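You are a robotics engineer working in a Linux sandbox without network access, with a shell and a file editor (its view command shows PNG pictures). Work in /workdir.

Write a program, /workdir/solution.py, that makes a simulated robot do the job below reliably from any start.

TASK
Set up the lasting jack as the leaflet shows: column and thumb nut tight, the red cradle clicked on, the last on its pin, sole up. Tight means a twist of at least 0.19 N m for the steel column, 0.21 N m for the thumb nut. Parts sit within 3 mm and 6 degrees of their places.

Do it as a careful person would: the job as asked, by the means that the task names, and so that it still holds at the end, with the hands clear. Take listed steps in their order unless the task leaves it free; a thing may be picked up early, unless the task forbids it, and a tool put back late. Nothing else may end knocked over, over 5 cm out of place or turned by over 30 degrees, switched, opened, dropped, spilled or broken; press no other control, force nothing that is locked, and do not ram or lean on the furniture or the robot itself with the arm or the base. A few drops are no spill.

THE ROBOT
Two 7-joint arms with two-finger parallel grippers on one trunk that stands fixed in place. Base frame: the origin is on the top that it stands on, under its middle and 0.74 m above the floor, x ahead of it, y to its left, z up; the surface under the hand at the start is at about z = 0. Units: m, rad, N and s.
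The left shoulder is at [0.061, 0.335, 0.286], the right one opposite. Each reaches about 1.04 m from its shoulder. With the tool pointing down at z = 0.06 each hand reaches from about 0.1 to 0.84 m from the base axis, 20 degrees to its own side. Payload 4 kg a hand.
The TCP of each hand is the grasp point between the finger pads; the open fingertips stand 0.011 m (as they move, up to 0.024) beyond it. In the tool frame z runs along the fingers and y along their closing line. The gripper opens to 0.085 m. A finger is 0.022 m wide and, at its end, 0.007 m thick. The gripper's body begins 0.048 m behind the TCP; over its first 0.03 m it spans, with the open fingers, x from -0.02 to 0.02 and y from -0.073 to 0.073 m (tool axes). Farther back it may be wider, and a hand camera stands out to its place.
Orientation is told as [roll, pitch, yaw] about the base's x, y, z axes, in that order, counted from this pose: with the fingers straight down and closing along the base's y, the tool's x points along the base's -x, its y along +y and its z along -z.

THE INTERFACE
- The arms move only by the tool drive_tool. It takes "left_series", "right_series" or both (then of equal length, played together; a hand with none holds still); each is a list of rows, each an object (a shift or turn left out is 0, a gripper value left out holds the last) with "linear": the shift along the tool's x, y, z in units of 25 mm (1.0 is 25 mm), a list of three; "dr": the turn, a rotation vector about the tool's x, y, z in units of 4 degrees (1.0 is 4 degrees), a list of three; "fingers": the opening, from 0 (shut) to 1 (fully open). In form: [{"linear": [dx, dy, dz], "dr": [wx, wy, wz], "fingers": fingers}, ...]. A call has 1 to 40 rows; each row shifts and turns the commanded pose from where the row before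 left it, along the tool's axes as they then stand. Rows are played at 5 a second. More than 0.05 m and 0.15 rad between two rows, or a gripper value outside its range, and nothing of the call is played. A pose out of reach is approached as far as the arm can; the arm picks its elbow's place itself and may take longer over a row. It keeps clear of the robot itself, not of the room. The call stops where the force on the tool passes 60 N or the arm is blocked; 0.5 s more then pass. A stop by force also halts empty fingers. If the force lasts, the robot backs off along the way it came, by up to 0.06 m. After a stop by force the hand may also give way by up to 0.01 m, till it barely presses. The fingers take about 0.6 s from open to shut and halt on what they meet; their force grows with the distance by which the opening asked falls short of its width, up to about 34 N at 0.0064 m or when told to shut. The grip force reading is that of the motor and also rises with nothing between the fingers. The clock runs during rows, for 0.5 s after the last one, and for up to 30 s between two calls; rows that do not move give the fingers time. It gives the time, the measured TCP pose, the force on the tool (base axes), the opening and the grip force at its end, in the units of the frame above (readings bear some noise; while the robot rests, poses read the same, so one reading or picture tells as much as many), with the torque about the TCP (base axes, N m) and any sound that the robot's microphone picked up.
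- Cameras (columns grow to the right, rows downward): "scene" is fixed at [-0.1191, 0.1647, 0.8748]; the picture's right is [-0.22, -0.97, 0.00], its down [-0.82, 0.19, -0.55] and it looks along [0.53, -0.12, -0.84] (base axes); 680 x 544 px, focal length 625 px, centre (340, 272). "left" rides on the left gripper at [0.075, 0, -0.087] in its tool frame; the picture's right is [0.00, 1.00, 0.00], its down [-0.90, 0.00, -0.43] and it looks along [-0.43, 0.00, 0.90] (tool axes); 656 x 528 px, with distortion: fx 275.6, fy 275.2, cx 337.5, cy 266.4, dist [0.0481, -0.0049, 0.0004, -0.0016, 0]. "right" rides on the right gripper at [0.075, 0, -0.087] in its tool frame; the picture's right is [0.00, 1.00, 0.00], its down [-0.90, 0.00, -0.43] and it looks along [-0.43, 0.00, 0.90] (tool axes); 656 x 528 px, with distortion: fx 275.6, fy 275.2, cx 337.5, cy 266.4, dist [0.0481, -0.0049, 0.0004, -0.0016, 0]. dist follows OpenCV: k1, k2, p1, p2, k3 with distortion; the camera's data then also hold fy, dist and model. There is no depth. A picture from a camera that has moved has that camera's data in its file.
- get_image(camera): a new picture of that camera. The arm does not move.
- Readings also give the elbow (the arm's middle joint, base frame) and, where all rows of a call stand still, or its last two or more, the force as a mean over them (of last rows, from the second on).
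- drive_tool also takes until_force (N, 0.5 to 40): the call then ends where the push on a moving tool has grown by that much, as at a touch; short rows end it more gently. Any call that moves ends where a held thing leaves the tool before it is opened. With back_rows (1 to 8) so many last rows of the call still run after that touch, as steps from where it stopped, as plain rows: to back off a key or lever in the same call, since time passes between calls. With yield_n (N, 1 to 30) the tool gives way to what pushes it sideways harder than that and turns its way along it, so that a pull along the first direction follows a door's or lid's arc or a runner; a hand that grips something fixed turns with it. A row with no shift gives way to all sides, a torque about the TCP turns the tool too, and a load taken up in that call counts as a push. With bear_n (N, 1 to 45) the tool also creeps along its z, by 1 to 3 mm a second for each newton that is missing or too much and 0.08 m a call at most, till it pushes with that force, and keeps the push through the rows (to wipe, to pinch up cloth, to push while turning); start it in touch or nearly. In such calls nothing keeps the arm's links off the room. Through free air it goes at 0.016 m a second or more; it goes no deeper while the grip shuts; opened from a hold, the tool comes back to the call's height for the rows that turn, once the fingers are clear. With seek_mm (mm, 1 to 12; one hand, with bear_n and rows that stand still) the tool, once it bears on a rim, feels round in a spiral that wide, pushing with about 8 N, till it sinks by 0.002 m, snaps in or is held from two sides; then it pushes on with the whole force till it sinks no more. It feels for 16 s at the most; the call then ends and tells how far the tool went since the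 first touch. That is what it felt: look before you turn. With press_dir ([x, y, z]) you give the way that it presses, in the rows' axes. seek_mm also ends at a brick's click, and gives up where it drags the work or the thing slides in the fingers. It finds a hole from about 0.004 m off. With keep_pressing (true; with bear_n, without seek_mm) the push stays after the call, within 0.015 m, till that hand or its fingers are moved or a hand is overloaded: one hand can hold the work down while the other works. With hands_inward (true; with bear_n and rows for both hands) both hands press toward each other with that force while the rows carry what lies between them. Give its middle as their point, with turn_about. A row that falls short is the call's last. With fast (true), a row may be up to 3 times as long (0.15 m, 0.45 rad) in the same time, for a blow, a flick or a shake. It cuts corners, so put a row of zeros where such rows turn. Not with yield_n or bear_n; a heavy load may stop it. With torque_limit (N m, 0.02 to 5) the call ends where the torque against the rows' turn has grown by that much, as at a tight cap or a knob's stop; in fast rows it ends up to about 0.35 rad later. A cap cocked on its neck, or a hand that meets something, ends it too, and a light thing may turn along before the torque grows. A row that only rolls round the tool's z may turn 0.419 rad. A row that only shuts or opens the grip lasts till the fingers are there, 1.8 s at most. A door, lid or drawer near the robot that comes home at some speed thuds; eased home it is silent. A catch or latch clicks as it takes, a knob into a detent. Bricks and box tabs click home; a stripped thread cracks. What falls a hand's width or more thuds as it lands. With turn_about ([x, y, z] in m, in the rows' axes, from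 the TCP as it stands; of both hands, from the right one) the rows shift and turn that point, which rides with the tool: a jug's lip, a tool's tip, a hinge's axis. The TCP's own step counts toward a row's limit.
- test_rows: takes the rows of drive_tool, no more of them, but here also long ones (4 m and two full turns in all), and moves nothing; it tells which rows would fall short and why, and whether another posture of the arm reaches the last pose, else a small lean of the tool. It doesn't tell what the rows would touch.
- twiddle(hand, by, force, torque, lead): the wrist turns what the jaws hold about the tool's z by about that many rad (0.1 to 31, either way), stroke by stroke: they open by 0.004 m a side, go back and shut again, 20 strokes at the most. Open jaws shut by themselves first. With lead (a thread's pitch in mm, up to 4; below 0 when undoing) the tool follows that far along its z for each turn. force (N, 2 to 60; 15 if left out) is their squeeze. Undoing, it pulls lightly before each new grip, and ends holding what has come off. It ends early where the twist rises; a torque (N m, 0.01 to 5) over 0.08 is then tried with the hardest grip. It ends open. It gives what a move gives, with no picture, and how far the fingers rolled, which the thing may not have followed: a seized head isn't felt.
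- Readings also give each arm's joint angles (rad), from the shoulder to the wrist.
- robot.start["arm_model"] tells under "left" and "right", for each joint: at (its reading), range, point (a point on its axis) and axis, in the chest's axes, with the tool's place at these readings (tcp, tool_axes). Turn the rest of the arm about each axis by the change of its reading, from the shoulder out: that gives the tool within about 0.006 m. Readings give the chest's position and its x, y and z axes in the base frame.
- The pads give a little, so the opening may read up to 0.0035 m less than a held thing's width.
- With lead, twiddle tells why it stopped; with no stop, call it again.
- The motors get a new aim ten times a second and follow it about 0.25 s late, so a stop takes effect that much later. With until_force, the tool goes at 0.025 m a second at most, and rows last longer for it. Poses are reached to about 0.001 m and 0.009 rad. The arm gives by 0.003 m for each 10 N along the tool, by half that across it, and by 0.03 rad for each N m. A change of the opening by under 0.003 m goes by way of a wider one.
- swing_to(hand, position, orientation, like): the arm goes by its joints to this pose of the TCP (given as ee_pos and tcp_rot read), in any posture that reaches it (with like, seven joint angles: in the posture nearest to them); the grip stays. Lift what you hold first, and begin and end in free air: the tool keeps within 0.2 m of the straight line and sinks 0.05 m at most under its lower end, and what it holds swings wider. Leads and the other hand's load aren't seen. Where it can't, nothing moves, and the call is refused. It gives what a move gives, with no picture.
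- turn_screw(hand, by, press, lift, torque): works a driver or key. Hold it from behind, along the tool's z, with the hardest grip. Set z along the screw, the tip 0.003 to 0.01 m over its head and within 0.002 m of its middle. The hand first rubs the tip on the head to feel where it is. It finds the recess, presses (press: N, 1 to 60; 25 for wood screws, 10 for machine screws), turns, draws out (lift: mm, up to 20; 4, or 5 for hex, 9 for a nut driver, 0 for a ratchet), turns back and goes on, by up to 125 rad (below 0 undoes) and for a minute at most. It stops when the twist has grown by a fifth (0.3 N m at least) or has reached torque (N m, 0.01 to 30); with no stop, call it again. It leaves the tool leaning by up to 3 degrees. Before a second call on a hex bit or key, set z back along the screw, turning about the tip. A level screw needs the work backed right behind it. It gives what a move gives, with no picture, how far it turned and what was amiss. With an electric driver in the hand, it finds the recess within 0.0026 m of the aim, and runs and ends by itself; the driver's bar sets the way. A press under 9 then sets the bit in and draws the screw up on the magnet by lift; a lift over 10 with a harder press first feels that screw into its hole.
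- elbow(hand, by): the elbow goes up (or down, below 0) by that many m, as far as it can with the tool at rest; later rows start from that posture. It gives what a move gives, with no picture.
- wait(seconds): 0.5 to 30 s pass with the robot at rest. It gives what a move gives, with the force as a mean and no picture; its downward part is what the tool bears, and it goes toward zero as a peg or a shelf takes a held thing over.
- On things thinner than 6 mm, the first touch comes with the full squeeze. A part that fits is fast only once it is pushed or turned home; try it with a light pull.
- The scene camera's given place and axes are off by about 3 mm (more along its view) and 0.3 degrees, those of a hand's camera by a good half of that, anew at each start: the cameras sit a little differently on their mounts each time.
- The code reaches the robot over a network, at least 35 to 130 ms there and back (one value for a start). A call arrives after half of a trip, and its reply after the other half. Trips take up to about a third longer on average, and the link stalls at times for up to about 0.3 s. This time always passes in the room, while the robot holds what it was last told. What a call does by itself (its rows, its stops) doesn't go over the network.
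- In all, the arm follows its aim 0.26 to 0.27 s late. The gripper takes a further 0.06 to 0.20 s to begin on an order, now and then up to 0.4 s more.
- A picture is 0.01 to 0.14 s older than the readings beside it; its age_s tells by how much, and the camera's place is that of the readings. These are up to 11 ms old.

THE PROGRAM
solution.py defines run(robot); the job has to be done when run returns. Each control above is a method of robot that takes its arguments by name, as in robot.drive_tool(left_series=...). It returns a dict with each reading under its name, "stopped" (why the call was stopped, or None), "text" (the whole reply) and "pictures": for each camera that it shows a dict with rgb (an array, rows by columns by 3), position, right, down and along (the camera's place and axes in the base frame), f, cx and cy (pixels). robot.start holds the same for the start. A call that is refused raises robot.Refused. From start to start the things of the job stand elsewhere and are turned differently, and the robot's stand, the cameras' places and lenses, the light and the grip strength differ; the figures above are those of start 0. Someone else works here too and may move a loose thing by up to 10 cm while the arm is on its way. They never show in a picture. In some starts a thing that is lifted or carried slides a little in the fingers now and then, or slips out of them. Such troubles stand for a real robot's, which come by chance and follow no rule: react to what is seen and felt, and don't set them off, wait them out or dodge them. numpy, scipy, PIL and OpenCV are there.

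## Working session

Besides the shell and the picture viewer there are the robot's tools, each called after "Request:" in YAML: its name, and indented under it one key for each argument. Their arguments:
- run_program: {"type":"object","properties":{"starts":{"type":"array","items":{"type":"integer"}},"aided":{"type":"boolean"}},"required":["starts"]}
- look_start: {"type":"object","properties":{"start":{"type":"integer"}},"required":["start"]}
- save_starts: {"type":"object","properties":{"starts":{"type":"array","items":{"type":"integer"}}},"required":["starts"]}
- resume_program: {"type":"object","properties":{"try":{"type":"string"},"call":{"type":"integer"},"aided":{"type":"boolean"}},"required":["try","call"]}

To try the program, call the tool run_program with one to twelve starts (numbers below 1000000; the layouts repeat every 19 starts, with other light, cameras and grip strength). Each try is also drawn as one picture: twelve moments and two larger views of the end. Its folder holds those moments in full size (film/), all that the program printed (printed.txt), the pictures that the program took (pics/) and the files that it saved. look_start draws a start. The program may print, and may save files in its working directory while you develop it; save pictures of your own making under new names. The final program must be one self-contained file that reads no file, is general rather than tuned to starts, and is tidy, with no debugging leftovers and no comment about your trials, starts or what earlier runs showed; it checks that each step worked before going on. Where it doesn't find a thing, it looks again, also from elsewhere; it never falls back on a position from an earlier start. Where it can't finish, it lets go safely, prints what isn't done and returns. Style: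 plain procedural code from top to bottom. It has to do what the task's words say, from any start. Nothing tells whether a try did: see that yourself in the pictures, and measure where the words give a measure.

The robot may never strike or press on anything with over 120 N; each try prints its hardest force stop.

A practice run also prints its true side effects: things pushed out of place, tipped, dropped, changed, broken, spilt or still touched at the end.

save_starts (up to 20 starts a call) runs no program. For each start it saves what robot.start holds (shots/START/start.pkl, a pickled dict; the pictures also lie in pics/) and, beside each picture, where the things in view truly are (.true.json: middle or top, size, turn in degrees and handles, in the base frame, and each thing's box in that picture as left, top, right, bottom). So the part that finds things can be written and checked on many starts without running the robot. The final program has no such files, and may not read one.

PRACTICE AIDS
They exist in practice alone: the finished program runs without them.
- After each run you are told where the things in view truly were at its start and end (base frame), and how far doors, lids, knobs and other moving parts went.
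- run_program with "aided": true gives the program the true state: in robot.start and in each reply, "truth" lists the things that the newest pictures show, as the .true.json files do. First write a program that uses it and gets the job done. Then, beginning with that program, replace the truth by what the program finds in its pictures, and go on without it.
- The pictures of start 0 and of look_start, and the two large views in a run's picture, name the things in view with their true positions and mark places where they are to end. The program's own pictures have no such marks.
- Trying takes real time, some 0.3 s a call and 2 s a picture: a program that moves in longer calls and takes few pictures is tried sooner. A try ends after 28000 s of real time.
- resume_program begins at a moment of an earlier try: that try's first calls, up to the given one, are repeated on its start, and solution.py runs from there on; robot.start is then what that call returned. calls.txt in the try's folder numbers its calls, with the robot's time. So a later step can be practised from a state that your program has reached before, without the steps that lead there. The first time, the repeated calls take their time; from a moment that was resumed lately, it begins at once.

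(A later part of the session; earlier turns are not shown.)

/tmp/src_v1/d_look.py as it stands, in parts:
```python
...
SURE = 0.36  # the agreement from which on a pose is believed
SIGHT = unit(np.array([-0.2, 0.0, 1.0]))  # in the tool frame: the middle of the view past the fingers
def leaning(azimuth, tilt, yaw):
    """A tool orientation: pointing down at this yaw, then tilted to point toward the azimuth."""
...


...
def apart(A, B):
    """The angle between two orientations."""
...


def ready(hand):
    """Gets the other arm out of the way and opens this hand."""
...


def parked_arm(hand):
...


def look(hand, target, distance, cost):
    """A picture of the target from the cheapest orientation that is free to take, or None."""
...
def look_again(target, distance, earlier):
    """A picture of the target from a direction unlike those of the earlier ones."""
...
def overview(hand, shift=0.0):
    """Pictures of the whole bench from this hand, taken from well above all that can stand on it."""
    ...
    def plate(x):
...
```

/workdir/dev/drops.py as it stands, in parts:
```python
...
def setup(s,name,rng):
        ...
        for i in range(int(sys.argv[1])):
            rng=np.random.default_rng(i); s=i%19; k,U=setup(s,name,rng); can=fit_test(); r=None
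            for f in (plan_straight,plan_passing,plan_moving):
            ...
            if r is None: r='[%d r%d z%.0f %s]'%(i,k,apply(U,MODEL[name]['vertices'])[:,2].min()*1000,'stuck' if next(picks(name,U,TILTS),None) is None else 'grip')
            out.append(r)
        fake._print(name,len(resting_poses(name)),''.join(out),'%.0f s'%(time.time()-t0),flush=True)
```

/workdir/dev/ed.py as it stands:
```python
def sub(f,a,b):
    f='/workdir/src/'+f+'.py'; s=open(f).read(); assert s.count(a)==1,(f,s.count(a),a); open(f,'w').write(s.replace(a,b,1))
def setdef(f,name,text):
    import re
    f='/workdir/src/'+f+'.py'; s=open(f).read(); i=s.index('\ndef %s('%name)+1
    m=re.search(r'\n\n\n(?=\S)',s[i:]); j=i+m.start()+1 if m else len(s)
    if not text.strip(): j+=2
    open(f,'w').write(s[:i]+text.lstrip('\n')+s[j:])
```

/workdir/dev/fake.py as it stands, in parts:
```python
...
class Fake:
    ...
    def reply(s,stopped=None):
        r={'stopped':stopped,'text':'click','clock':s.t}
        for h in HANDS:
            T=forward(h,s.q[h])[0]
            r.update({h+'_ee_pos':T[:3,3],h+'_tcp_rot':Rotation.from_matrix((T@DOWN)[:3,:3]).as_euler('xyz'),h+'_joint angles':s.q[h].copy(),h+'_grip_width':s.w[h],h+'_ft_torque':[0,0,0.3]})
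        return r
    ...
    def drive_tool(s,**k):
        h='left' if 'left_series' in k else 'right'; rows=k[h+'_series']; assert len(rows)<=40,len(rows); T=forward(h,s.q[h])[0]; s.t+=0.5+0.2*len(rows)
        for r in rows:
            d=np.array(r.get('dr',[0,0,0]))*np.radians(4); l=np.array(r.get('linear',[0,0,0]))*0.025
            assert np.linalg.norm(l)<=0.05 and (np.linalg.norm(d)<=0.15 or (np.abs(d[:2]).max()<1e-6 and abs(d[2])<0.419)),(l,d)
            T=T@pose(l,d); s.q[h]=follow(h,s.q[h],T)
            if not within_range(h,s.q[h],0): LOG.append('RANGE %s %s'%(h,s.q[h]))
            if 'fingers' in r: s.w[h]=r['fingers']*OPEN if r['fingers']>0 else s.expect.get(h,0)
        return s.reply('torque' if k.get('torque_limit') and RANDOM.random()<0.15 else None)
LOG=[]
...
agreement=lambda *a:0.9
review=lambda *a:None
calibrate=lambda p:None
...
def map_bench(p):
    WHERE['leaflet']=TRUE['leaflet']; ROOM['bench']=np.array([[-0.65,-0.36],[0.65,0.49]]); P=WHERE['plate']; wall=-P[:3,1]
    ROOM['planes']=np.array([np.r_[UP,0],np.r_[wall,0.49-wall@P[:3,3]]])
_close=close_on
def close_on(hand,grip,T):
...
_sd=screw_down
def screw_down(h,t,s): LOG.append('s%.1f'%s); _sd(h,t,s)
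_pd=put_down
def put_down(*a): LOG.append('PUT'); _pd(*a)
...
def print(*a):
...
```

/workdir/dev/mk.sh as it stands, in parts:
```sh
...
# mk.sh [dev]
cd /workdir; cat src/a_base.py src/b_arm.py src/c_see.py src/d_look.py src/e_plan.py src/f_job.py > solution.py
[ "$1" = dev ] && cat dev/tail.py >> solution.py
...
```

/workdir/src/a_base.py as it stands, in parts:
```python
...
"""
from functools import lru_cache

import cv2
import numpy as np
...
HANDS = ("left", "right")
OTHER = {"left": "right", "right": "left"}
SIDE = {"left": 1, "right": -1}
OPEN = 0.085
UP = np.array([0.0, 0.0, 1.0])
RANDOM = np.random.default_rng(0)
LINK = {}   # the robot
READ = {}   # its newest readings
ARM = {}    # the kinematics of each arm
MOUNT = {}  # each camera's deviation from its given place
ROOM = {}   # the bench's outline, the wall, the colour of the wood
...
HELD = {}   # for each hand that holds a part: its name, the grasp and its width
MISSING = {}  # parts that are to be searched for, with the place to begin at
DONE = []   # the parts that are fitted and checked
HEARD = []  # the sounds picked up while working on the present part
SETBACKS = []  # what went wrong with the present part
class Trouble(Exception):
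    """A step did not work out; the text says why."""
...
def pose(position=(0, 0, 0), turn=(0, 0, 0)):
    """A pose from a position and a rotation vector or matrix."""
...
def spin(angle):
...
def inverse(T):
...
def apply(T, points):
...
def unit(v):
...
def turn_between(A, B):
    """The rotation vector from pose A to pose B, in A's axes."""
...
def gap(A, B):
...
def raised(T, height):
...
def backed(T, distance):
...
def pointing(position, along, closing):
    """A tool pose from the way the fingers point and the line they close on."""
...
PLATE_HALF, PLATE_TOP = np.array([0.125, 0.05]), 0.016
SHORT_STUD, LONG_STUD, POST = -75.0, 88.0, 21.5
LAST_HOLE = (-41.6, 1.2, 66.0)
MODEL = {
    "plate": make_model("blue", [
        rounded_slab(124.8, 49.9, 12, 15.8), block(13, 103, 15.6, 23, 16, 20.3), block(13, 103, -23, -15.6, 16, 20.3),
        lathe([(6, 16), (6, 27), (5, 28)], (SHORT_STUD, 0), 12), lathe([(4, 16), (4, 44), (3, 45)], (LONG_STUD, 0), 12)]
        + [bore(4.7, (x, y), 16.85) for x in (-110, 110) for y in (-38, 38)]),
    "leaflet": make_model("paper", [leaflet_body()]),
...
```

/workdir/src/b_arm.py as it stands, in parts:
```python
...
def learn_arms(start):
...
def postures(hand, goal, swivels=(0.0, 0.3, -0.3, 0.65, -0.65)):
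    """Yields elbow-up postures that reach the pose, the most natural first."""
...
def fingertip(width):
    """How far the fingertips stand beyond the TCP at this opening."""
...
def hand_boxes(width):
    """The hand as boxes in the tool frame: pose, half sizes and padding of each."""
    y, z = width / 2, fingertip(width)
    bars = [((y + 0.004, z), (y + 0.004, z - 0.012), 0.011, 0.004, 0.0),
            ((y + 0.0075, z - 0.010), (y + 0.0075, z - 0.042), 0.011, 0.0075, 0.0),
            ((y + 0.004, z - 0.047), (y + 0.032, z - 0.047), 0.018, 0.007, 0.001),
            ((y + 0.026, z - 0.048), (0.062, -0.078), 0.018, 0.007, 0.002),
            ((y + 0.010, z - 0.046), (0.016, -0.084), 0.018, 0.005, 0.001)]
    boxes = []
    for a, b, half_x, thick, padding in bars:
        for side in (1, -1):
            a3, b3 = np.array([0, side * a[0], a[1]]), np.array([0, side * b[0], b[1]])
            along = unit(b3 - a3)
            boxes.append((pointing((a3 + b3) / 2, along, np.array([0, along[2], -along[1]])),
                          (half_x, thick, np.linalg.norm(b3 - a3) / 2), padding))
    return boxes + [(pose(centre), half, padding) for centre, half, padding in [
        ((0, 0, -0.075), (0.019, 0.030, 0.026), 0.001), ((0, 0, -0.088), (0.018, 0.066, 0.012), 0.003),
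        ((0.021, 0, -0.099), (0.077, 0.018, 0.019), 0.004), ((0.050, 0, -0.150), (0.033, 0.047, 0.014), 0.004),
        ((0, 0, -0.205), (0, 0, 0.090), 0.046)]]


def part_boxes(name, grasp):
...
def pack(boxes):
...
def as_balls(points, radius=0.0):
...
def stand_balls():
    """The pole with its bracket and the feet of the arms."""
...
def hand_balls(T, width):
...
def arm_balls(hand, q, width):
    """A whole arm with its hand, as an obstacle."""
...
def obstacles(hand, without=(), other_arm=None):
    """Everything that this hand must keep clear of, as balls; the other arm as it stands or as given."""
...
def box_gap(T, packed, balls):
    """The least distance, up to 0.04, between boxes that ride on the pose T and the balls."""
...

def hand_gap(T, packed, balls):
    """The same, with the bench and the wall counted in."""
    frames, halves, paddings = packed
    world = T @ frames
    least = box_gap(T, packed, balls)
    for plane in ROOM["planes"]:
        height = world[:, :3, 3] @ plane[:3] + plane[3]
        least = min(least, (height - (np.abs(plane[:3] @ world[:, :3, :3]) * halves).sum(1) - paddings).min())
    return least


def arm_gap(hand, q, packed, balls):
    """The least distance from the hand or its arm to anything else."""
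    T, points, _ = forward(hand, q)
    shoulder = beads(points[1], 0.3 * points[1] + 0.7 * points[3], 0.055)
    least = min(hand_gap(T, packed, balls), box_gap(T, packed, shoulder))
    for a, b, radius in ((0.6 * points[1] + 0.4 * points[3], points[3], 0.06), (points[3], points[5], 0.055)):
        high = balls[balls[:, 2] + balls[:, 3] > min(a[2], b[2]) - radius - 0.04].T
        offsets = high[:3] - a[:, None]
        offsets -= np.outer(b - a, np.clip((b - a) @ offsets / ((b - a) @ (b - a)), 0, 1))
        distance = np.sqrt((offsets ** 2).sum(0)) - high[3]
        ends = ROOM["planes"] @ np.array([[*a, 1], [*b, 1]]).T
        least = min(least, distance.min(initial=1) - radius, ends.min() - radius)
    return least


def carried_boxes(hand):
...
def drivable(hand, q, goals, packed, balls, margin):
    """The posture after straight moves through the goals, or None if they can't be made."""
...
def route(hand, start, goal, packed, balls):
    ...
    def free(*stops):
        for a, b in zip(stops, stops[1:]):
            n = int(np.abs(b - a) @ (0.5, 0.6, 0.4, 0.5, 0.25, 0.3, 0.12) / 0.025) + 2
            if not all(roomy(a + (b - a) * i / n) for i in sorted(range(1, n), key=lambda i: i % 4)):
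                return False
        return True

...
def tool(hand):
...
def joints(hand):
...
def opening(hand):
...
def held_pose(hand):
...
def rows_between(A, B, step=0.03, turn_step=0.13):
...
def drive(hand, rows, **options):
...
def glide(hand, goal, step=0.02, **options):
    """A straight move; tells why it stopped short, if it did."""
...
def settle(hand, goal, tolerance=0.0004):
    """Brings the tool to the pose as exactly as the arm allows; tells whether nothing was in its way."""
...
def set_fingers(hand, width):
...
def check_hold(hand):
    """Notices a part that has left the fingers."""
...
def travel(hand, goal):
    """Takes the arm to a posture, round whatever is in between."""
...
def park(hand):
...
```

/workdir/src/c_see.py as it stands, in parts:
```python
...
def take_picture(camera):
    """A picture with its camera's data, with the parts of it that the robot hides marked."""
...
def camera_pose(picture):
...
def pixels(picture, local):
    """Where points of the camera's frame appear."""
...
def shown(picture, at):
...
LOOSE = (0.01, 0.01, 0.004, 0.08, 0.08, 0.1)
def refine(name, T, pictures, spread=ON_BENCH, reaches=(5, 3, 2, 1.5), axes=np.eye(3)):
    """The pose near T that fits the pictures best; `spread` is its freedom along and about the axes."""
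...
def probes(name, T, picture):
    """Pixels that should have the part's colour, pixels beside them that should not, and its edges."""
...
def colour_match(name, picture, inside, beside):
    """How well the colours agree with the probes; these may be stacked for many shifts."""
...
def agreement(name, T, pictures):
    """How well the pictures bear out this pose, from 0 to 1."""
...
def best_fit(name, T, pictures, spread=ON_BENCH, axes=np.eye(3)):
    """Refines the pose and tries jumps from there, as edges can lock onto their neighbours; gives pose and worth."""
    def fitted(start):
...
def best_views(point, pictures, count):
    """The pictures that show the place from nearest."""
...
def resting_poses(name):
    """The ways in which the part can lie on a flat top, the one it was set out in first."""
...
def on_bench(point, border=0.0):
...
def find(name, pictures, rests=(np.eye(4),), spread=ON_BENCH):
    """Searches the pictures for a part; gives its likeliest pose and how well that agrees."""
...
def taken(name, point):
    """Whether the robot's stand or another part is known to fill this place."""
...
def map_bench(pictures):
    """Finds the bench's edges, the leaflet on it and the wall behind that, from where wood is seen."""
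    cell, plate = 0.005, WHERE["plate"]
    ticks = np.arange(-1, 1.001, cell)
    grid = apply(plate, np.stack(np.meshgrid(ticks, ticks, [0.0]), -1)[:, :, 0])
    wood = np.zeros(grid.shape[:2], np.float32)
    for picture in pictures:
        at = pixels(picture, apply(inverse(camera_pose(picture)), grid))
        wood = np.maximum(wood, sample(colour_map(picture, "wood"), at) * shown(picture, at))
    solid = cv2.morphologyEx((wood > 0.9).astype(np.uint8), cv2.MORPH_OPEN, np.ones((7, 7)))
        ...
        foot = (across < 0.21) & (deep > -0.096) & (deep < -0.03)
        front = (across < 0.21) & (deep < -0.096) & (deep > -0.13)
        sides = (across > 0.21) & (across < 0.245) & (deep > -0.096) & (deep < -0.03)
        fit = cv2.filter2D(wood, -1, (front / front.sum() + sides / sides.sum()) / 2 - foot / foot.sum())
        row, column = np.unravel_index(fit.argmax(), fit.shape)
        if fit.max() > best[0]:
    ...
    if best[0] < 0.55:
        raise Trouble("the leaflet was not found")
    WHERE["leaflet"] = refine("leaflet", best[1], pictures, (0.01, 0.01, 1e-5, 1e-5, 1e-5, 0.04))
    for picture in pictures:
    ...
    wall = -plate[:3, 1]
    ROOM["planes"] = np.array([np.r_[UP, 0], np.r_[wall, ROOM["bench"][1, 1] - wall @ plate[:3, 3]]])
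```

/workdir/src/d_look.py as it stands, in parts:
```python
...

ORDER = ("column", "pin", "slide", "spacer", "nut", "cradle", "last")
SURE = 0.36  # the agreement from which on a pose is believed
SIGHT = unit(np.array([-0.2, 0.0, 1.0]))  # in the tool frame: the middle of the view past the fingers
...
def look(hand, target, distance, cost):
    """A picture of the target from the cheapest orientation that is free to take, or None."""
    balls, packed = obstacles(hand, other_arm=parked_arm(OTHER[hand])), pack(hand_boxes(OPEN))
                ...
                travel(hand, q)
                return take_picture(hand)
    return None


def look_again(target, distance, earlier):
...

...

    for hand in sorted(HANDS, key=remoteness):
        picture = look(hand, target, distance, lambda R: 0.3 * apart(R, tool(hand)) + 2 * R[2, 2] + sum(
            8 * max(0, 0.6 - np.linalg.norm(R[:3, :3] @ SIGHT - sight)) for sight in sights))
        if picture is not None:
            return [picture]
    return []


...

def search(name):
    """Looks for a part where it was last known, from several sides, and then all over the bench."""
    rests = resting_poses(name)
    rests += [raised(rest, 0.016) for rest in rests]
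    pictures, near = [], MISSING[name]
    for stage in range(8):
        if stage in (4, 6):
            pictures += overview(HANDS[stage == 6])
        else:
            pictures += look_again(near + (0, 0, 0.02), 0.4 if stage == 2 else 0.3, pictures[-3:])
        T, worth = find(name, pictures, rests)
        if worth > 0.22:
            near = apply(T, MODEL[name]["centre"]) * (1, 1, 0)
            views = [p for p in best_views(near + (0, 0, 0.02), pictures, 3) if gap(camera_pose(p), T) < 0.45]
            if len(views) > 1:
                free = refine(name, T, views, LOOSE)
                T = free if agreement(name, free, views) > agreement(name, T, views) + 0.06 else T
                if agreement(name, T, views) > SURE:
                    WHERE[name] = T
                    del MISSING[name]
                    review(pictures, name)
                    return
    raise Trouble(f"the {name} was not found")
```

```bash
cd /workdir; cat >> src/a_base.py <<'E'

ORDER = ("column", "pin", "slide", "spacer", "nut", "cradle", "last")


def in_plate(x, y, z, turn=(0, 0, 0)):
    return pose(np.array([x, y, z]) / 1000, turn)


# Each part's place on the plate, and how far above that it first meets what it goes onto.
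SEAT = {"column": in_plate(SHORT_STUD, 0, 16), "pin": in_plate(SHORT_STUD, 0, 71),
        "slide": in_plate(POST + 35, 0, 16), "spacer": in_plate(LONG_STUD, 0, 26), "nut": in_plate(LONG_STUD, 0, 35),
        "cradle": in_plate(POST, 0, 120.5),
        "last": in_plate(SHORT_STUD - LAST_HOLE[0], LAST_HOLE[1], 99 + LAST_HOLE[2], (np.pi, 0, 0))}
ENTRY = {"column": 0.012, "pin": 0.020, "slide": 0.029, "spacer": 0.019, "nut": 0.010, "cradle": 0.0085, "last": 0.024}
# For the threaded parts: how far they screw down, their pitch, and the twist that counts as tight.
THREAD = {"column": (0.007, 0.00175, 0.19), "nut": (0.007, 0.00125, 0.21)}


def seat(name):
    return WHERE["plate"] @ SEAT[name]


def symmetries(name):
    turns = 24 if MODEL[name]["round"] else 2 if name == "cradle" else 1
    return [spin(2 * np.pi * k / turns) for k in range(turns)]


def centre(name, T):
    return apply(T, MODEL[name]["centre"])
E
python - <<'E'
import sys,re; sys.path.insert(0,'dev')
from ed import *
sub('d_look','''ORDER = ("column", "pin", "slide", "spacer", "nut", "cradle", "last")
''','')
sub('b_arm','''(pose(centre), half, padding) for centre, half, padding in''','''(pose(middle), half, padding) for middle, half, padding in''')
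for f in ('c_see','d_look'):
    p='/workdir/src/'+f+'.py'; s=open(p).read()
    s=re.sub(r'apply\((T|WHERE\[name\]), MODEL\[(name|other)\]\["centre"\]\)',r'centre(\2, \1)',s); open(p,'w').write(s)
setdef('d_look','survey','''
def find_workplace():
    """Finds the plate, the leaflet and the bench's edges and calibrates the cameras; gives the pictures taken."""
    park("left")
    pictures = [take_picture("scene")]
    for shift in (0.0, 0.06, -0.04):
        pictures += overview("right", shift) + overview("left", shift)
        T, worth = find("plate", pictures)
        if worth < 0.3:
            continue
        WHERE["plate"] = T
        if not map_bench(pictures):
            continue
        heading, close = np.arctan2(T[1, 0], T[0, 0]), []
        for hand in HANDS:
            for distance, tilt, yaw in ((0.27, 0, -np.pi / 2), (0.3, 0.45, np.pi), (0.27, 0, np.pi / 2)):
                wanted = leaning(-SIDE[hand] * np.pi / 2, tilt, heading + yaw)
                close += look(hand, apply(T, PLATE_TOP * UP), distance, lambda R: apart(R, wanted))
        pictures += close
        calibrate(pictures)
        if agreement("plate", WHERE["plate"], close) > SURE:
            return pictures
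        MOUNT.clear()
    raise Trouble("the plate and the leaflet were not both found")


def survey():
    """Finds out where everything stands."""
    for hand in HANDS:
        glide(hand, raised(tool(hand), max(0.0, 0.36 - tool(hand)[2, 3])), 0.04)
    pictures = find_workplace()
    for name in ("last", "cradle", "slide", "column", "nut", "pin", "spacer", "holder"):
        T, worth = find(name, pictures)
        if worth > SURE:
            WHERE[name] = T
        elif name in ORDER:
            MISSING[name] = (WHERE["plate"] if T is None else T)[:3, 3]


def lose(name):
    MISSING[name] = centre(name, WHERE.pop(name)) * (1, 1, 0)


def in_full_view(name, picture):
    """Whether the picture shows the part's place from near by, with nothing in front of it."""
    view, distance = inverse(camera_pose(picture)), gap(camera_pose(picture), WHERE[name])
    at = pixels(picture, apply(view @ WHERE[name], MODEL[name]["cloud"]))
    others = np.vstack([apply(view @ T, MODEL[other]["cloud"]) for other, T in WHERE.items() if other != name])
    others = pixels(picture, others[np.linalg.norm(others, axis=1) < distance])
    covered = np.all((others > at.min(0)) & (others < at.max(0)), axis=1).any()
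    return distance < 0.45 and shown(picture, at).mean() > 0.9 and not covered
''')
setdef('d_look','review','''
def review(pictures, but):
    """Notes the loose parts that the pictures no longer show at their places."""
    for name in ORDER:
        if name in WHERE and name not in DONE and name != but and len(SETBACKS) < 4:
            matches = [colour_match(name, picture, *probes(name, WHERE[name], picture)[:2])
                       for picture in pictures if in_full_view(name, picture)]
            if matches and max(matches) < 0.1:
                lose(name)


def on_its_way(name, pictures):
    """The part's likeliest pose on the line along which it is fitted, and how well that agrees."""
    views, best = best_views(centre(name, seat(name)), pictures, 3), (seat(name), 0.0)
    for height in np.arange(0, ENTRY[name] + 0.002, 0.004):
        T = refine(name, raised(seat(name), height), views, (4e-4, 4e-4, 0.004, 0.005, 0.005, 0.03), (3, 2, 1.5))
        worth = agreement(name, T, views)
        if worth > best[1] + 0.04:
            best = (T, worth)
    return best
''')
setdef('d_look','search','''
def search(name):
    """Looks for a part where it was last known, from several sides, and then all over the bench."""
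    rests, pictures, near = resting_poses(name), [], MISSING[name]
    for stage in range(9):
        if stage in (4, 6):
            pictures += overview(HANDS[stage == 6], 0.03)
        else:
            pictures += look_again(near + 0.02 * UP, 0.4 if stage == 2 else 0.3, pictures[-3:])
        T, worth = max(find(name, pictures, rests), on_its_way(name, pictures), key=lambda f: f[1])
        if worth < 0.22:
            continue
        near = centre(name, T) * (1, 1, 0)
        views = [p for p in best_views(centre(name, T), pictures, 3) if gap(camera_pose(p), T) < 0.45]
        if len(views) > 1:
            level, free = best_fit(name, T, views), best_fit(name, T, views, LOOSE)
            T, worth = free if free[1] > level[1] + 0.06 else level
            if worth > (0.5 if stage < 3 else SURE):
                WHERE[name] = T
                del MISSING[name]
                review(pictures, name)
                return
    raise Trouble(f"the {name} was not found")
''')
sub('d_look','''    """A picture of the target from the cheapest orientation that is free to take, or None."""''','''    """A list with a picture of the target from the cheapest orientation that is free to take, if there is one."""''')
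sub('d_look','''                return take_picture(hand)
    return None''','''                return [take_picture(hand)]
    return []''')
sub('d_look','''        picture = look(hand, target, distance, lambda R: 0.3 * apart(R, tool(hand)) + 2 * R[2, 2] + sum(
            8 * max(0, 0.6 - np.linalg.norm(R[:3, :3] @ SIGHT - sight)) for sight in sights))
        if picture is not None:
            return [picture]
    return []''','''        pictures = look(hand, target, distance, lambda R: 0.3 * apart(R, tool(hand)) + 2 * R[2, 2] + sum(
            8 * max(0, 0.6 - np.linalg.norm(R[:3, :3] @ SIGHT - sight)) for sight in sights))
        if pictures:
            return pictures
    return []''')
sub('c_see','''    """Finds the bench's edges, the leaflet on it and the wall behind that, from where wood is seen."""''','''    """Finds the bench's edges, the leaflet and the wall behind it from where wood is seen; tells whether it did."""''')
sub('c_see','''        raise Trouble("the leaflet was not found")
''','''        return False
''')
sub('c_see','''- wall @ plate[:3, 3]]])
''','''- wall @ plate[:3, 3]]])
    return True
''') if '- wall @ plate[:3, 3]]])\n' in open('src/c_see.py').read() else None
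E
tail -c 200 src/c_see.py
cat > src/e_plan.py <<'E'


# ---------------------------------------------------------------- planning grasps

# Where a part can be gripped (mm): the point between the pads, the axis they close along (None: any
# across a round part), its width there, how far the fingertips go past the point, and a cost.
# Grips that cost less than 1 also serve for fitting the part.
GRIPS = {
    "column": [((0, 0, 60), None, 33, 13, 0), ((0, 0, 40), None, 32, 12, 1), ((0, 0, 27), None, 32, 12, 1)],
    "pin": [((0, 0, 41), None, 9.4, 10.5, 0), ((0, 0, 8), None, 11.4, 6, 1), ((0, 0, 24), None, 25, 5, 1.5)],
    "slide": [((-35, 0, 92), 1, 18, 12, 0), ((-35, 0, 92), 0, 18, 12, 0.7), ((-35, 0, 45), 1, 18, 8, 1.5),
              ((-35, 0, 45), 0, 18, 8, 1.5), ((-5, 0, 5), 1, 30, 4, 2), ((-5, 0, 5), 2, 10, 10, 2)],
    "spacer": [((0, 0, 4.5), None, 26, 3, 0), ((0, 0, 4.5), 2, 9, 8, 3)],
    "nut": [((0, 0, 12), None, 32, 7, 0), ((0, 0, 9), 2, 18, 8, 3)],
    "cradle": [((0, 0, 9), 0, 22, 7, 0), ((0, 0, 11), 1, 58, 7, 0.9), ((0, 23, 10), 0, 22, 5, 2),
               ((0, -23, 10), 0, 22, 5, 2), ((0, 0, 8), 2, 16, 8, 2)],
    "last": [((-16, 0, 9), 1, 55, 9, 0), ((-44, 0.4, 9), 1, 54, 9, 0.3), ((36, 0.8, 9), 1, 66, 8, 2),
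             ((-30, 0, 33), 2, 66, 9, 1), ((-52, 0, 33), 2, 66, 9, 1)],
}
TILTS = ((0,), (0.35, -0.35), (0.6, -0.6), (0.8, -0.8), (1.0, -1.0))
HOVER = 0.09  # how far back from a part the hand waits and looks
PLAY = 0.014  # how much wider than a part the fingers stand beside it


def grips(name, T, tilts=(0,)):
    """Ways to take the part as it lies at T, with the tool tilted by these angles from upright."""
    found, floor = [], apply(T, MODEL[name]["vertices"])[:, 2].min()
    for point, axis, width, past, cost in GRIPS[name]:
        point, width = apply(T, np.array(point) / 1000), width / 1000
        lever = np.linalg.norm((point - centre(name, T))[:2])
        if axis is not None:
            lines = [T[:3, axis], -T[:3, axis]]
        elif abs(T[2, 2]) > 0.95:
            lines = [(T @ turn)[:3, 1] for turn in symmetries(name)]
        else:
            lines = [side * unit(np.cross(T[:3, 2], UP)) for side in (1, -1)]
        for line, tilt in product(lines, tilts):
            if abs(line[2]) > 0.6:
                continue
            along = pose(turn=tilt * line)[:3, :3] @ unit(line * line[2] - UP)
            if tilt == 0 and abs(along @ T[:3, 2]) > 0.9:
                along = T[:3, 2] * np.sign(along @ T[:3, 2])
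            lowest = point[2] - 0.011 * abs(np.cross(line, along)[2]) - (width / 2 + 0.015) * abs(line[2])
            deepest = min(past / 1000, (lowest - floor - 0.0025) / -along[2])
            for reach, extra in ((deepest, 0), (deepest - 0.005, 1.5)):
                if reach > (0.0015 if extra else -0.005 * abs(tilt)):
                    grasp = inverse(T) @ pointing(point + along * (reach - fingertip(width)), along, line)
                    found.append(dict(name=name, grasp=grasp, width=width, fits=cost < 1,
                                      cost=cost + extra + 2 * abs(tilt) + 40 * lever))
    return found


def spread_for(grip):
    return min(OPEN, grip["width"] + PLAY)


def spread_hand(grip):
    return pack(hand_boxes(spread_for(grip)))


def reach_in(hand, goal, grip, balls, then=()):
    """A posture from which the hand can go straight in to this pose and on, or None."""
    for back in (HOVER, HOVER + 0.05, HOVER - 0.03):
        for q in islice(postures(hand, backed(goal, back)), 3):
            if (arm_gap(hand, q, pack(hand_boxes(OPEN)), balls) > 0.012
                    and drivable(hand, q, [goal, *then], spread_hand(grip), balls, 0.0015) is not None):
                return q
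    return None


def effort(hand, q):
    """How awkward a posture is to take; after setbacks, chance has a say, so that other ways get tried."""
    cramped = np.maximum(0, np.abs(q) - (ARM[hand]["range"][:, 1] - 0.25)).sum()
    return (0.25 * np.abs(q - joints(hand)) @ (1, 1, 1, 1, 0.5, 0.5, 0.3) + 0.3 * abs(q[2]) + 3 * cramped
            + 0.4 * RANDOM.random() * max(0, len(SETBACKS) - 1))


def picks(name, T, suits, count, levels=TILTS):
    """Yields ways to lift the part from T with a grip that suits: hand, grip and the posture to begin in."""
    own = as_balls(apply(T, MODEL[name]["cloud"]))
    balls = {hand: obstacles(hand, (name,), parked_arm(OTHER[hand])) for hand in HANDS}
    for tilts in levels:
        rated = []
        for grip in grips(name, T, tilts):
            goal = T @ grip["grasp"]
            hands = [hand for hand in HANDS if suits(hand, grip)]
            if hands and box_gap(goal, pack(hand_boxes(grip["width"] + 0.004)), own) > 0:
                room = box_gap(goal, spread_hand(grip), balls[hands[0]])
                rated += [(grip["cost"] + effort(hand, q) + 300 * max(0, 0.01 - room), hand, grip)
                          for hand in hands if room > 0.0015 for q in islice(postures(hand, goal), 1)]
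        ways = ((hand, grip, reach_in(hand, T @ grip["grasp"], grip, balls[hand], [raised(T @ grip["grasp"], 0.04)]))
                for _, hand, grip in sorted(rated, key=lambda r: r[0])[:24])
        yield from islice((way for way in ways if way[2] is not None), count)


def remembering(test):
    """A test of a hand with a grip, made to remember its answers; turns of a round part make no difference."""
    known = {}

    def remembered(hand, grip):
        rows = grip["grasp"][2:3] if MODEL[grip["name"]]["round"] else grip["grasp"][:3]
        key = (hand, grip["width"], *np.round(rows * (1, 1, 1, 5), 2).ravel())
        if key not in known:
            known[key] = bool(test(hand, grip))
        return known[key]

    return remembered


def fitting(hand, grip):
    """How this hand can bring the part it holds so to its seat: the seat, a posture and the stroke for screwing."""
    name, grasp = grip["name"], grip["grasp"]
    if not grip["fits"] or (seat(name) @ grasp)[2, 2] > (-0.99 if name in THREAD else -0.88):
        return None
    balls = obstacles(hand, (name,), parked_arm(OTHER[hand]))
    seats = [seat(name) @ turn for turn in symmetries(name)]
    room = np.array([box_gap(T @ grasp, spread_hand(grip), balls) for T in seats])
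    for steps in (8, 6, 5, 4, 3) if name in THREAD else (0,):
        stroke, rated = steps * np.pi / 12, []
        for k, T in enumerate(seats):
            least = room[np.arange(k - steps, k + 1)].min()
            if least > (0.004 if steps else 0.0015):
                rated += [(effort(hand, q) + 300 * max(0, 0.008 - least), k, q)
                          for q in islice(postures(hand, raised(T, ENTRY[name] + 0.04) @ grasp), 2)]
        for _, k, q in sorted(rated, key=lambda r: r[0])[:12]:
            goal = seats[k] @ grasp
            moves = [goal, goal @ spin(stroke / 2), goal @ spin(stroke), backed(goal @ spin(stroke), HOVER)]
            if drivable(hand, q, moves, spread_hand(grip), balls, 0.0015) is not None:
                return seats[k], q, stroke
    return None


def takes_beside(grip, T):
    """The best grips for the part standing at T which the other hand can take while it is held with this grip."""
    giving = [hand_balls(backed(grip["grasp"], back), grip["width"] + PLAY * share)
              for back, share in ((0, 0), (0, 1), (0.015, 1), (0.04, 1))]

    def clear(take):
        shut = pack(hand_boxes(take["width"]))
        return (all(box_gap(backed(take["grasp"], back), spread_hand(take), giving[0]) > 0.003
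                    for back in (0, 0.015, 0.04))
                and all(box_gap(take["grasp"], shut, balls) > 0.003 for balls in giving)
                and box_gap(backed(take["grasp"], HOVER), pack(hand_boxes(OPEN)), giving[0]) > 0.012)

    return [take for take in grips(grip["name"], T) if take["fits"] and clear(take)]


def meeting(giver, grip, takes):
    """Where the other hand can take the part over with one of these grips: both postures and its grip, or None."""
    name, taker, grasp = grip["name"], OTHER[giver], grip["grasp"]
    around = obstacles(giver, (name,), parked_arm(taker))
    loaded = pack(hand_boxes(grip["width"]) + part_boxes(name, grasp))
    giving = hand_balls(grasp, grip["width"])
    takes = sorted(takes, key=lambda t: t["cost"] - 100 * box_gap(t["grasp"], pack(hand_boxes(t["width"])), giving))
    for height in (0.21, 0.29, 0.37):
        rated = []
        for take, x, roll in product(takes[:4], (0.3, 0.38, 0.46), (0.1, 0.8, -0.8, 1.4, -1.4, 3.0, 2.4, -2.4)):
            # The two tools come from the sides, and from ahead or above where they are not opposed.
            a, b = grasp[:3, 2], take["grasp"][:3, 2]
            across = unit(a - b)
            common = unit(a + b) if a @ b > -0.98 else unit(np.cross(across, grasp[:3, 1]))
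            wanted = np.array([0, -SIDE[giver], 0]), np.array([np.sin(roll), 0, -np.cos(roll)])
            T = pointing((x, 0, height), *wanted) @ inverse(pointing(MODEL[name]["centre"], across, common))
            rated += [(take["cost"] + effort(giver, q) + effort(taker, other), T, q, take)
                      for q in islice(postures(giver, T @ grasp), 1)
                      for other in islice(postures(taker, T @ take["grasp"]), 1)]
        for _, T, q, take in sorted(rated, key=lambda r: r[0])[:8]:
            if (arm_gap(giver, q, loaded, around) > 0.03
                    and drivable(giver, q, [backed(T @ grasp, HOVER)], spread_hand(grip), around, 0.02) is not None):
                balls = obstacles(taker, (name,), arm_balls(giver, q, grip["width"]))
                q_take = reach_in(taker, T @ take["grasp"], take, balls)
                if q_take is not None:
                    return q, q_take, take
    return None


def free_spots(near, count):
    """Places on the bench with room for any part, the handiest first."""
    balls = np.vstack([stand_balls()] + [as_balls(apply(T, MODEL[n]["cloud"][::3])) for n, T in WHERE.items()])
    balls = balls[balls[:, 2] < 0.3]
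    rated, spots = [], []
    for x, y in product(np.arange(0.1, 0.7, 0.03), np.arange(-0.6, 0.61, 0.03)):
        spot = np.array([x, y, 0])
        room = (np.hypot(balls[:, 0] - x, balls[:, 1] - y) - balls[:, 3]).min()
        if room > 0.05 and on_bench(spot, 0.1):
            rated.append((0.3 * np.linalg.norm(spot - near * (1, 1, 0)) + np.hypot(x - 0.36, y)
                          - 4 * min(room, 0.11), spot))
    for _, spot in sorted(rated, key=lambda r: r[0]):
        if len(spots) < count and all(np.linalg.norm(spot - other) > 0.07 for other in spots):
            spots.append(spot)
    return spots


def can_rest(grip, rest):
    """Whether the hand stays above the bench when the part it holds so rests on it in this way."""
    return lowest_point(rest @ grip["grasp"], spread_hand(grip), ROOM["planes"][0]) > 0.0015


def putting(hand, grip, near, rest, useful=lambda T: True, spots=8):
    """Where this hand can put down the part that it holds so: its pose and a posture, or None."""
    name, grasp = grip["name"], grip["grasp"]
    balls = obstacles(hand, (name,), parked_arm(OTHER[hand]))
    loaded = pack(hand_boxes(spread_for(grip)) + part_boxes(name, grasp))
    for spot in free_spots(near, spots) if can_rest(grip, rest) else []:
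        rated = []
        for yaw in np.arange(12) * np.pi / 6:
            T = pose(spot) @ spin(yaw) @ pose(-centre(name, rest) * (1, 1, 0)) @ rest
            if box_gap(T @ grasp, loaded, balls) > 0.02:
                rated += [(effort(hand, q), T, q) for q in islice(postures(hand, raised(T, 0.04) @ grasp), 1)]
        for _, T, q in sorted(rated, key=lambda r: r[0])[:2]:
            moves = [T @ grasp, backed(T @ grasp, HOVER)]
            if drivable(hand, q, moves, spread_hand(grip), balls, 0.0015) is not None and useful(T):
                return T, q
    return None


def lowered(name, T):
    """The pose brought over the origin and down till the part touches the bench."""
    R = pose(turn=T[:3, :3])
    return raised(R, -apply(R, MODEL[name]["vertices"])[:, 2].min())


# A plan tells the hand, grip and posture with which a part is picked up; under "takes" the grips with
# one of which the other hand takes it over; and under "rest" how it is then put down for another go.

def plan_straight(name, T, can_fit):
    """Picking the part up so that it can be fitted as it is held."""
    for hand, grip, q in picks(name, T, can_fit, 1, TILTS[:2]):
        return dict(hand=hand, grip=grip, q=q)
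    return None


def plan_passing(name, T, can_fit):
    """Picking the part up and passing it to the other hand, which takes it the way it is fitted."""
    def takes(hand, grip):
        return [take for take in takes_beside(grip, seat(name)) if can_fit(OTHER[hand], take)]

    for hand, grip, q in picks(name, T, remembering(takes), 2, TILTS[:3]):
        if meeting(hand, grip, takes(hand, grip)):
            return dict(hand=hand, grip=grip, q=q, takes=takes(hand, grip))
    return None


def plan_moving(name, T, can_fit):
    """Picking the part up and putting it down the right way up where it is easier to take."""
    def useful(there):
        return plan_passing(name, there, can_fit) if name == "last" else plan_straight(name, there, can_fit)

    for hand, grip, q in picks(name, T, lambda _, grip: can_rest(grip, np.eye(4)), 3):
        if putting(hand, grip, T[:3, 3], np.eye(4), useful):
            return dict(hand=hand, grip=grip, q=q, rest=np.eye(4), useful=useful)
    return None


def plan_righting(name, T, _):
    """Picking the part up and passing it to the other hand, which puts it down the right way up."""
    def takes(_, grip):
        return takes_beside(grip, np.eye(4))

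    for hand, grip, q in picks(name, T, remembering(takes), 2, TILTS[:3]) if T[2, 2] < 0.9 else []:
        if meeting(hand, grip, takes(hand, grip)):
            return dict(hand=hand, grip=grip, q=q, takes=takes(hand, grip), rest=np.eye(4))
    return None


def plan_clearing(name, T, _):
    """Picking the part up anyhow and putting it down in the open as it lay."""
    for hand, grip, q in picks(name, T, lambda *_: True, 3):
        if putting(hand, grip, T[:3, 3], lowered(name, T)):
            return dict(hand=hand, grip=grip, q=q, rest=lowered(name, T))
    return None


def plan_for(name):
    """The simplest plan that gets the part on; where it is hemmed in, a plan that moves a neighbour."""
    can_fit, T = remembering(fitting), WHERE[name]
    turning = (plan_passing, plan_moving) if name == "last" else (plan_moving, plan_passing)
    for make in (plan_straight, *turning, plan_righting, plan_clearing):
        plan = make(name, T, can_fit)
        if plan:
            return plan
    distances = {other: np.linalg.norm(centre(other, WHERE[other]) - centre(name, T)) - MODEL[other]["size"] / 2
                 for other in ORDER if other in WHERE and other not in DONE and other != name}
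    for other in sorted(distances, key=distances.get):
        plan = distances[other] < 0.11 and plan_clearing(other, WHERE[other], None)
        if plan:
            return plan
    raise Trouble(f"no hand can take the {name} as it lies")
E
cat > src/f_job.py <<'E'


# ---------------------------------------------------------------- handling the parts

def go_in(hand, goal, grip):
    """Brings the open fingers round a part, gently."""
    set_fingers(hand, spread_for(grip))
    if not (settle(hand, backed(goal, 0.035), 0.001) and settle(hand, goal, 0.0006)):
        glide(hand, backed(goal, HOVER))
        raise Trouble(f"the fingers met something on their way to the {grip['name']}")


def close_on(hand, grip, T):
    """Shuts the fingers on the part at T and notes how they hold it."""
    set_fingers(hand, 0)
    found = opening(hand)
    if not -0.006 < found - grip["width"] < 0.004:
        set_fingers(hand, spread_for(grip))
        glide(hand, backed(tool(hand), HOVER))
        raise Trouble(f"the fingers closed to {found * 1000:.0f} mm, which is not the {grip['name']}")
    # The pads turn and centre the part; only what lies along them stays as it was.
    off = inverse(T @ grip["grasp"]) @ tool(hand)
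    along_pads = pose(off[:3, 3] * (1, 0, 1), turn_between(np.eye(4), off) * (0, 1, 0))
    HELD[hand] = dict(grip, grasp=grip["grasp"] @ along_pads)


def rise(hand, most=0.2):
    """Lifts the hand straight up until it and its load are clear of their neighbours."""
    T, q, balls, packed = tool(hand), joints(hand), obstacles(hand), carried_boxes(hand)
    height = 0.04
    for higher in np.arange(0.04, most, 0.02):
        q = drivable(hand, q, [raised(T, higher)], packed, balls, -1)
        if q is None:
            break
        height = higher
        if arm_gap(hand, q, packed, balls) > 0.022:
            break
    lift(hand, height)


def lift(hand, height):
    """Lifts the held part, but leaves it where it is if it is caught."""
    stopped = glide(hand, raised(tool(hand), height), until_force=14)
    check_hold(hand)
    if stopped:
        name = HELD[hand]["name"]
        let_go(hand)
        raise Trouble(f"the {name} did not come free")


def pick_up(hand, grip, q):
    """Lifts a part after a last look at it and at its neighbours."""
    name = grip["name"]
    ready(hand)
    travel(hand, q)
    picture = take_picture(hand)
    T, worth = best_fit(name, WHERE[name], [picture])
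    shifted = gap(T, WHERE[name]) > 0.004 or apart(T, WHERE[name]) > 0.1
    if worth < SURE - 0.05 or shifted and worth < 0.5:
        lose(name)
    else:
        WHERE[name] = T
    review([picture], name)
    if shifted or MISSING:
        raise Trouble(f"the {' and the '.join(MISSING) or name} did not lie as expected")
    go_in(hand, T @ grip["grasp"], grip)
    close_on(hand, grip, T)
    del WHERE[name]
    rise(hand)


def check_grasp(hand, others=()):
    """Looks whether the part has slid in the fingers, with this hand's camera and in the other pictures."""
    name = HELD[hand]["name"]
    picture = take_picture(hand)
    check_hold(hand)
    spread = (0.005, 0.002, 0.005, 0.08, 0.1, 0.05) if name == "last" else (0.004, 0.0003, 0.004, 0.01, 0.06, 0.01)
    before = held_pose(hand)
    after, worth = best_fit(name, before, [picture, *others], spread, tool(hand)[:3, :3])
    # One camera judges depth poorly, so a change counts only where it shows across the view.
    places = [pixels(picture, apply(inverse(camera_pose(picture)) @ T, MODEL[name]["skin"])) for T in (before, after)]
    change = np.linalg.norm(places[0] - places[1], axis=1).mean()
    if worth > SURE and (change > 2.5 or name == "last"):
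        HELD[hand]["grasp"] = inverse(after) @ tool(hand)


def let_go(hand):
    """Opens the fingers a little and draws the hand back."""
    WHERE[HELD[hand]["name"]] = held_pose(hand)
    set_fingers(hand, spread_for(HELD.pop(hand)))
    glide(hand, backed(tool(hand), HOVER))


def put_down(hand, rest=np.eye(4), useful=lambda T: True):
    """Sets the held part on a free place of the bench, resting in this way if it can."""
    park(OTHER[hand])
    grip = HELD[hand]
    name, near = grip["name"], tool(hand)[:3, 3]
    others = resting_poses(name) + [lowered(name, held_pose(hand))]
    found = putting(hand, grip, near, rest, useful)
    found = found or next(filter(None, (putting(hand, grip, near, other, spots=20) for other in others)), None)
    if found is None:
        raise Trouble(f"there is no place to put the {name} down")
    T, q = found
    travel(hand, q)
    check_grasp(hand)
    if settle(hand, raised(T, 0.012) @ grip["grasp"], 0.001):
        glide(hand, raised(T, -0.006) @ grip["grasp"], 0.002, until_force=4)
    check_hold(hand)
    let_go(hand)
    WHERE[name] = pose(WHERE[name][:3, 3] * (1, 1, 0) + T[2, 3] * UP, T[:3, :3])


def pass_over(giver, takes):
    """Hands the held part to the other hand, which takes it with one of these grips."""
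    taker, name = OTHER[giver], HELD[giver]["name"]
    found = meeting(giver, HELD[giver], takes)
    if found is None:
        raise Trouble(f"there is no room to pass the {name} from hand to hand")
    q_give, q_take, take = found
    travel(giver, q_give)
    if opening(taker) < OPEN - 0.003:
        set_fingers(taker, OPEN)
    travel(taker, q_take)
    check_grasp(giver, [take_picture(taker)])
    T = held_pose(giver)
    go_in(taker, T @ take["grasp"], take)
    check_hold(giver)
    close_on(taker, take, T)
    set_fingers(giver, spread_for(HELD.pop(giver)))
    glide(giver, backed(tool(giver), HOVER))
    check_grasp(taker, [take_picture(giver)])
    park(giver)


def fetch(name):
    """Gets the part into a hand that can fit it, and tells which."""
    for _ in range(5):
        plan = plan_for(name)
        hand = plan["hand"]
        pick_up(hand, plan["grip"], plan["q"])
        if "takes" in plan:
            pass_over(hand, plan["takes"])
            hand = OTHER[hand]
        if "rest" not in plan:
            return hand
        put_down(hand, plan["rest"], plan.get("useful", lambda T: True))
    raise Trouble(f"the {name} could not be brought into a hand the right way")


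def free_hands():
    """After a setback: puts down what is still held, and opens and lifts the empty hands."""
    for hand in sorted(HANDS, key=HELD.__contains__):
        check_hold(hand)
        if hand in HELD:
            put_down(hand)
        elif tool(hand)[2, 3] < 0.3:
            set_fingers(hand, max(opening(hand), 0.03))
            goal = raised(tool(hand), max(0.0, 0.2 - tool(hand)[2, 3]))
            if drivable(hand, joints(hand), [goal], carried_boxes(hand), obstacles(hand), 0.002) is not None:
                glide(hand, goal)


# ---------------------------------------------------------------- fitting the parts

def off_seat(name, T):
    """How far a pose is beside and above the part's seat, and by what angle it is turned from it."""
    shift = centre(name, T) - centre(name, seat(name))
    if MODEL[name]["round"]:
        angle = np.arccos(np.clip(T[2, 2], -1, 1))
    else:
        angle = min(apart(T, seat(name) @ turn) for turn in symmetries(name))
    return np.linalg.norm(shift[:2]), shift[2], angle


def started(name, T, height):
    """Whether the part at T is in line with its seat and less than this height above it."""
    beside, above, angle = off_seat(name, T)
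    return beside < 0.0025 and -0.004 < above < height and angle < 0.08


def insert(hand, target):
    """Lowers the held part onto its stud or into its hole, as far as it slides."""
    name = HELD[hand]["name"]
    stop = THREAD[name][0] if name in THREAD else 0.0
    enough = ENTRY[name] - 0.002 if name == "cradle" else stop + 0.0015

    def above():
        check_hold(hand)
        return off_seat(name, held_pose(hand))[1]

    for width in (3, 5, 7):
        check_grasp(hand)
        grasp = HELD[hand]["grasp"]
        if settle(hand, raised(target, ENTRY[name] + 0.004) @ grasp):
            glide(hand, raised(target, stop - 0.003) @ grasp, 0.003, until_force=4)
        if above() > enough:
            drive(hand, [{}] * 10, bear_n=10, seek_mm=width, press_dir=(-tool(hand)[2, :3]).tolist())
            check_grasp(hand)
        if above() < enough + 0.001:
            return
        lift(hand, max(0.01, ENTRY[name] + 0.025 - above()))
    raise Trouble(f"the {name} did not go onto its place")


def take_in_place(name):
    """Grips a part that already sits on its stud or peg; gives the hand, its pose at the seat and the stroke."""
    for hand, grip in product(HANDS, grips(name, seat(name))[:1]):
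        found = fitting(hand, grip)
        if found:
            target, q, stroke = found
            ready(hand)
            travel(hand, q)
            T = raised(target, off_seat(name, WHERE[name])[1])
            go_in(hand, T @ grip["grasp"], grip)
            close_on(hand, grip, T)
            del WHERE[name]
            return hand, target, stroke
    raise Trouble(f"no hand can reach the {name} on the jack")


def screw_down(hand, target, stroke):
    """Screws the held part home stroke by stroke; tells whether the twist rose past what counts as tight."""
    grip = HELD[hand]
    travel_left, pitch, tight = THREAD[grip["name"]]
    start = pointing(np.r_[target[:2, 3], tool(hand)[2, 3]], -UP, unit(tool(hand)[:3, 1] * (1, 1, 0)))
    lowest = start[2, 3] - min(travel_left, max(0.0, off_seat(grip["name"], held_pose(hand))[1]) + 0.001)

    def turn(angle, step):
        """One stroke with a fresh grip; tells whether the twist stopped it."""
        here = tool(hand)
        back = rows_between(here, here @ spin(turn_between(here, start)[2]), turn_step=0.4)
        drive(hand, [{"fingers": spread_for(grip) / OPEN}] + back + [{}] * 2)
        glide(hand, start)
        end = backed(start, -0.0005 - pitch * angle / (2 * np.pi)) @ spin(angle)
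        stopped = drive(hand, [{"fingers": 0}] + rows_between(start, end, turn_step=step) + [{}],
                        torque_limit=tight + 0.08)["stopped"]
        start[2, 3] = max(lowest, start[2, 3] - pitch * abs(turn_between(start, tool(hand))[2]) / (2 * np.pi))
        check_hold(hand)
        return bool(stopped)

    for _ in range(int(1.5 * travel_left / pitch * 2 * np.pi / stroke) + 2):
        # A quick stroke may stop on a jolt, so a slower one has to confirm it.
        if turn(stroke, 0.35) and (turn(0.6, 0.05) or turn(0.7, 0.15)):
            return True
    return False


def press_home(hand):
    """Presses the held cradle down until it clicks; tells whether it did or holds against a light pull."""
    for force in (10, 18, 26):
        if not {"snap", "click"} & set(HEARD):
            drive(hand, [{}] * 6, bear_n=force, press_dir=(-tool(hand)[2, :3]).tolist())
    if {"snap", "click"} & set(HEARD):
        return True
    glide(hand, raised(tool(hand), 0.004), until_force=2.5)
    held = glide(hand, raised(tool(hand), 0.004), 0.001, until_force=2.5)
    return bool(held)


def confirm(name, hand):
    """Checks in pictures that the part sits at its place."""
    set_fingers(hand, OPEN)
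    pictures = [take_picture(hand)]
    for _ in range(3):
        T, worth = on_its_way(name, pictures)
        if worth > SURE and started(name, T, 0.0025):
            return
        pictures += look_again(centre(name, seat(name)), 0.25, pictures)
    lose(name)
    raise Trouble(f"the {name} is not seen at its place")


def fit(name):
    """Does one step of the leaflet and checks it."""
    HEARD.clear()
    for lost in sorted(MISSING, key=lambda other: other != name):
        search(lost)
    fastened = name in THREAD or name == "cradle"
    if not fastened and started(name, WHERE[name], 0.0025):
        return
    if fastened and started(name, WHERE[name], ENTRY[name] - 0.001):
        hand, target, stroke = take_in_place(name)
    else:
        hand = fetch(name)
        found = fitting(hand, HELD[hand])
        if found is None:
            raise Trouble(f"the {hand} hand cannot bring the {name} to its place")
        target, q, stroke = found
        travel(hand, q)
        insert(hand, target)
    try:
        fast = screw_down(hand, target, stroke) if name in THREAD else not fastened or press_home(hand)
    finally:
        if hand in HELD:
            let_go(hand)
    WHERE[name] = seat(name)
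    confirm(name, hand)
    if not fast:
        raise Trouble(f"the {name} is not fast yet")


def assemble():
    """Works through the steps in their order, with fresh attempts where one fails."""
    for name in ORDER:
        SETBACKS.clear()
        while name not in DONE:
            try:
                if SETBACKS:
                    free_hands()
                fit(name)
                WHERE[name] = seat(name)
                DONE.append(name)
            except Trouble as trouble:
                print(f"Setback: {trouble}.")
                SETBACKS.append(trouble)
                if len(SETBACKS) > 9:
                    raise


def withdraw():
    """Leaves nothing in the hands and takes both arms away from the work."""
    for step, *arguments in ((free_hands,), (free_hands,), (park, "left"), (park, "right")):
        try:
            if step is park or HELD:
                step(*arguments)
        except Trouble as trouble:
            print(f"While withdrawing: {trouble}.")


def run(robot):
    for state in (READ, MOUNT, ROOM, WHERE, HELD, MISSING, DONE, SETBACKS):
        state.clear()
    LINK["robot"] = robot
    READ.update(robot.start)
    learn_arms(robot.start)
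    ROOM["planes"] = np.array([np.r_[UP, 0]])
    try:
        survey()
        assemble()
    except Trouble as trouble:
        print(f"Giving up: {trouble}.")
    withdraw()
    missing = [name for name in ORDER if name not in DONE]
    print(f"Not done: {', '.join(missing)}." if missing else "The jack is set up.")
E
python - <<'E'
import sys,re; sys.path.insert(0,'dev')
from ed import *
sub('a_base','from functools import lru_cache\n','from functools import lru_cache\nfrom itertools import islice, product\n')
setdef('b_arm','hand_gap','''
def lowest_point(T, packed, plane):
    """How far the boxes stay in front of a plane."""
    frames, halves, paddings = packed
    world = T @ frames
    height = world[:, :3, 3] @ plane[:3] + plane[3]
    return (height - (np.abs(plane[:3] @ world[:, :3, :3]) * halves).sum(1) - paddings).min()
''')
sub('b_arm','''    least = min(hand_gap(T, packed, balls), box_gap(T, packed, shoulder))
''','''    least = min(box_gap(T, packed, balls), box_gap(T, packed, shoulder),
                *(lowest_point(T, packed, plane) for plane in ROOM["planes"]))
''')
s=open('dev/drops.py').read()
i=s.index("            rng=np.random.default_rng(i); s=i%19"); j=s.index("            out.append(r)")
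s=s[:i]+'''            rng=np.random.default_rng(i); s=i%19; k,U=setup(s,name,rng); t1=time.time()
            try:
                p=plan_for(name); r='N' if p['grip']['name']!=name else 'r' if 'takes' in p and 'rest' in p else 'p' if 'takes' in p else 'm' if 'useful' in p else 'C' if 'rest' in p else 's'
                if r in 'NC': r='(%s%d r%d)'%(r,i,k)
            except Trouble: r='[%d r%d z%.0f]'%(i,k,apply(U,MODEL[name]['vertices'])[:,2].min()*1000)
            if time.time()-t1>30: r+='<%.0fs>'%(time.time()-t1)
'''+s[j:]
open('dev/drops.py','w').write(s)
s=open('dev/fake.py').read()
s=s.replace("0.49-wall@P[:3,3]]])\n","0.49-wall@P[:3,3]]]); return True\n").replace("review=lambda","best_fit=lambda n,T,*a,**k:(T,0.9)\non_its_way=lambda n,p:(seat(n),0.9)\npixels=lambda p,l:l[...,:2]\nreview=lambda").replace("'text':'click'","'heard':'snap'").replace("RANDOM.random()<0.15","RANDOM.random()<0.3").replace("_sd(h,t,s)\n","return _sd(h,t,s)\n")
open('dev/fake.py','w').write(s)
E
tail -3 src/c_see.py; timeout 550 python dev/drops.py 20 column pin slide > /tmp/d1.txt 2>&1 & timeout 550 python dev/drops.py 20 spacer nut cradle last; wait; cat /tmp/d1.txt
```

```text
  for picture in pictures:
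        hide_leaflet(picture)
    wall = -plate[:3, 1]
    ROOM["planes"] = np.array([np.r_[UP, 0], np.r_[wall, ROOM["bench"][1, 1] - wall @ plate[:3, 3]]])
    return True
    wall = -plate[:3, 1]
    ROOM["planes"] = np.array([np.r_[UP, 0], np.r_[wall, ROOM["bench"][1, 1] - wall @ plate[:3, 3]]])
    return True
spacer 2 ssss(C4 r1)sss(C8 r1)(C9 r1)[10 r0 z0]s(C12 r1)sssss(C18 r1)s 28 s
nut 4 ssppmspsm[9 r2 z0]spmsppspp(C19 r1) 50 s
cradle 6 mmmpppppppsmpppppmpp 46 s
last 5 [0 r0 z0](C1 r2)s(C3 r1)pp(C6 r1)(C7 r1)prp(C11 r2)[12 r2 z0][13 r2 z0]ppp(C17 r1)p(C19 r2) 52 s
column 3 (C0 r2)<48s>smsmpmspmpmm(C13 r2)<68s>pmms(C18 r2)<47s>(C19 r2)<46s> 252 s
pin 4 (C0 r3)<47s>sms(C4 r2)smspppm(N12 r1)smps(N17 r1)(C18 r3)<38s>p 175 s
slide 5 mmmsmpmmmpsmmmmpmmmm 30 s
```

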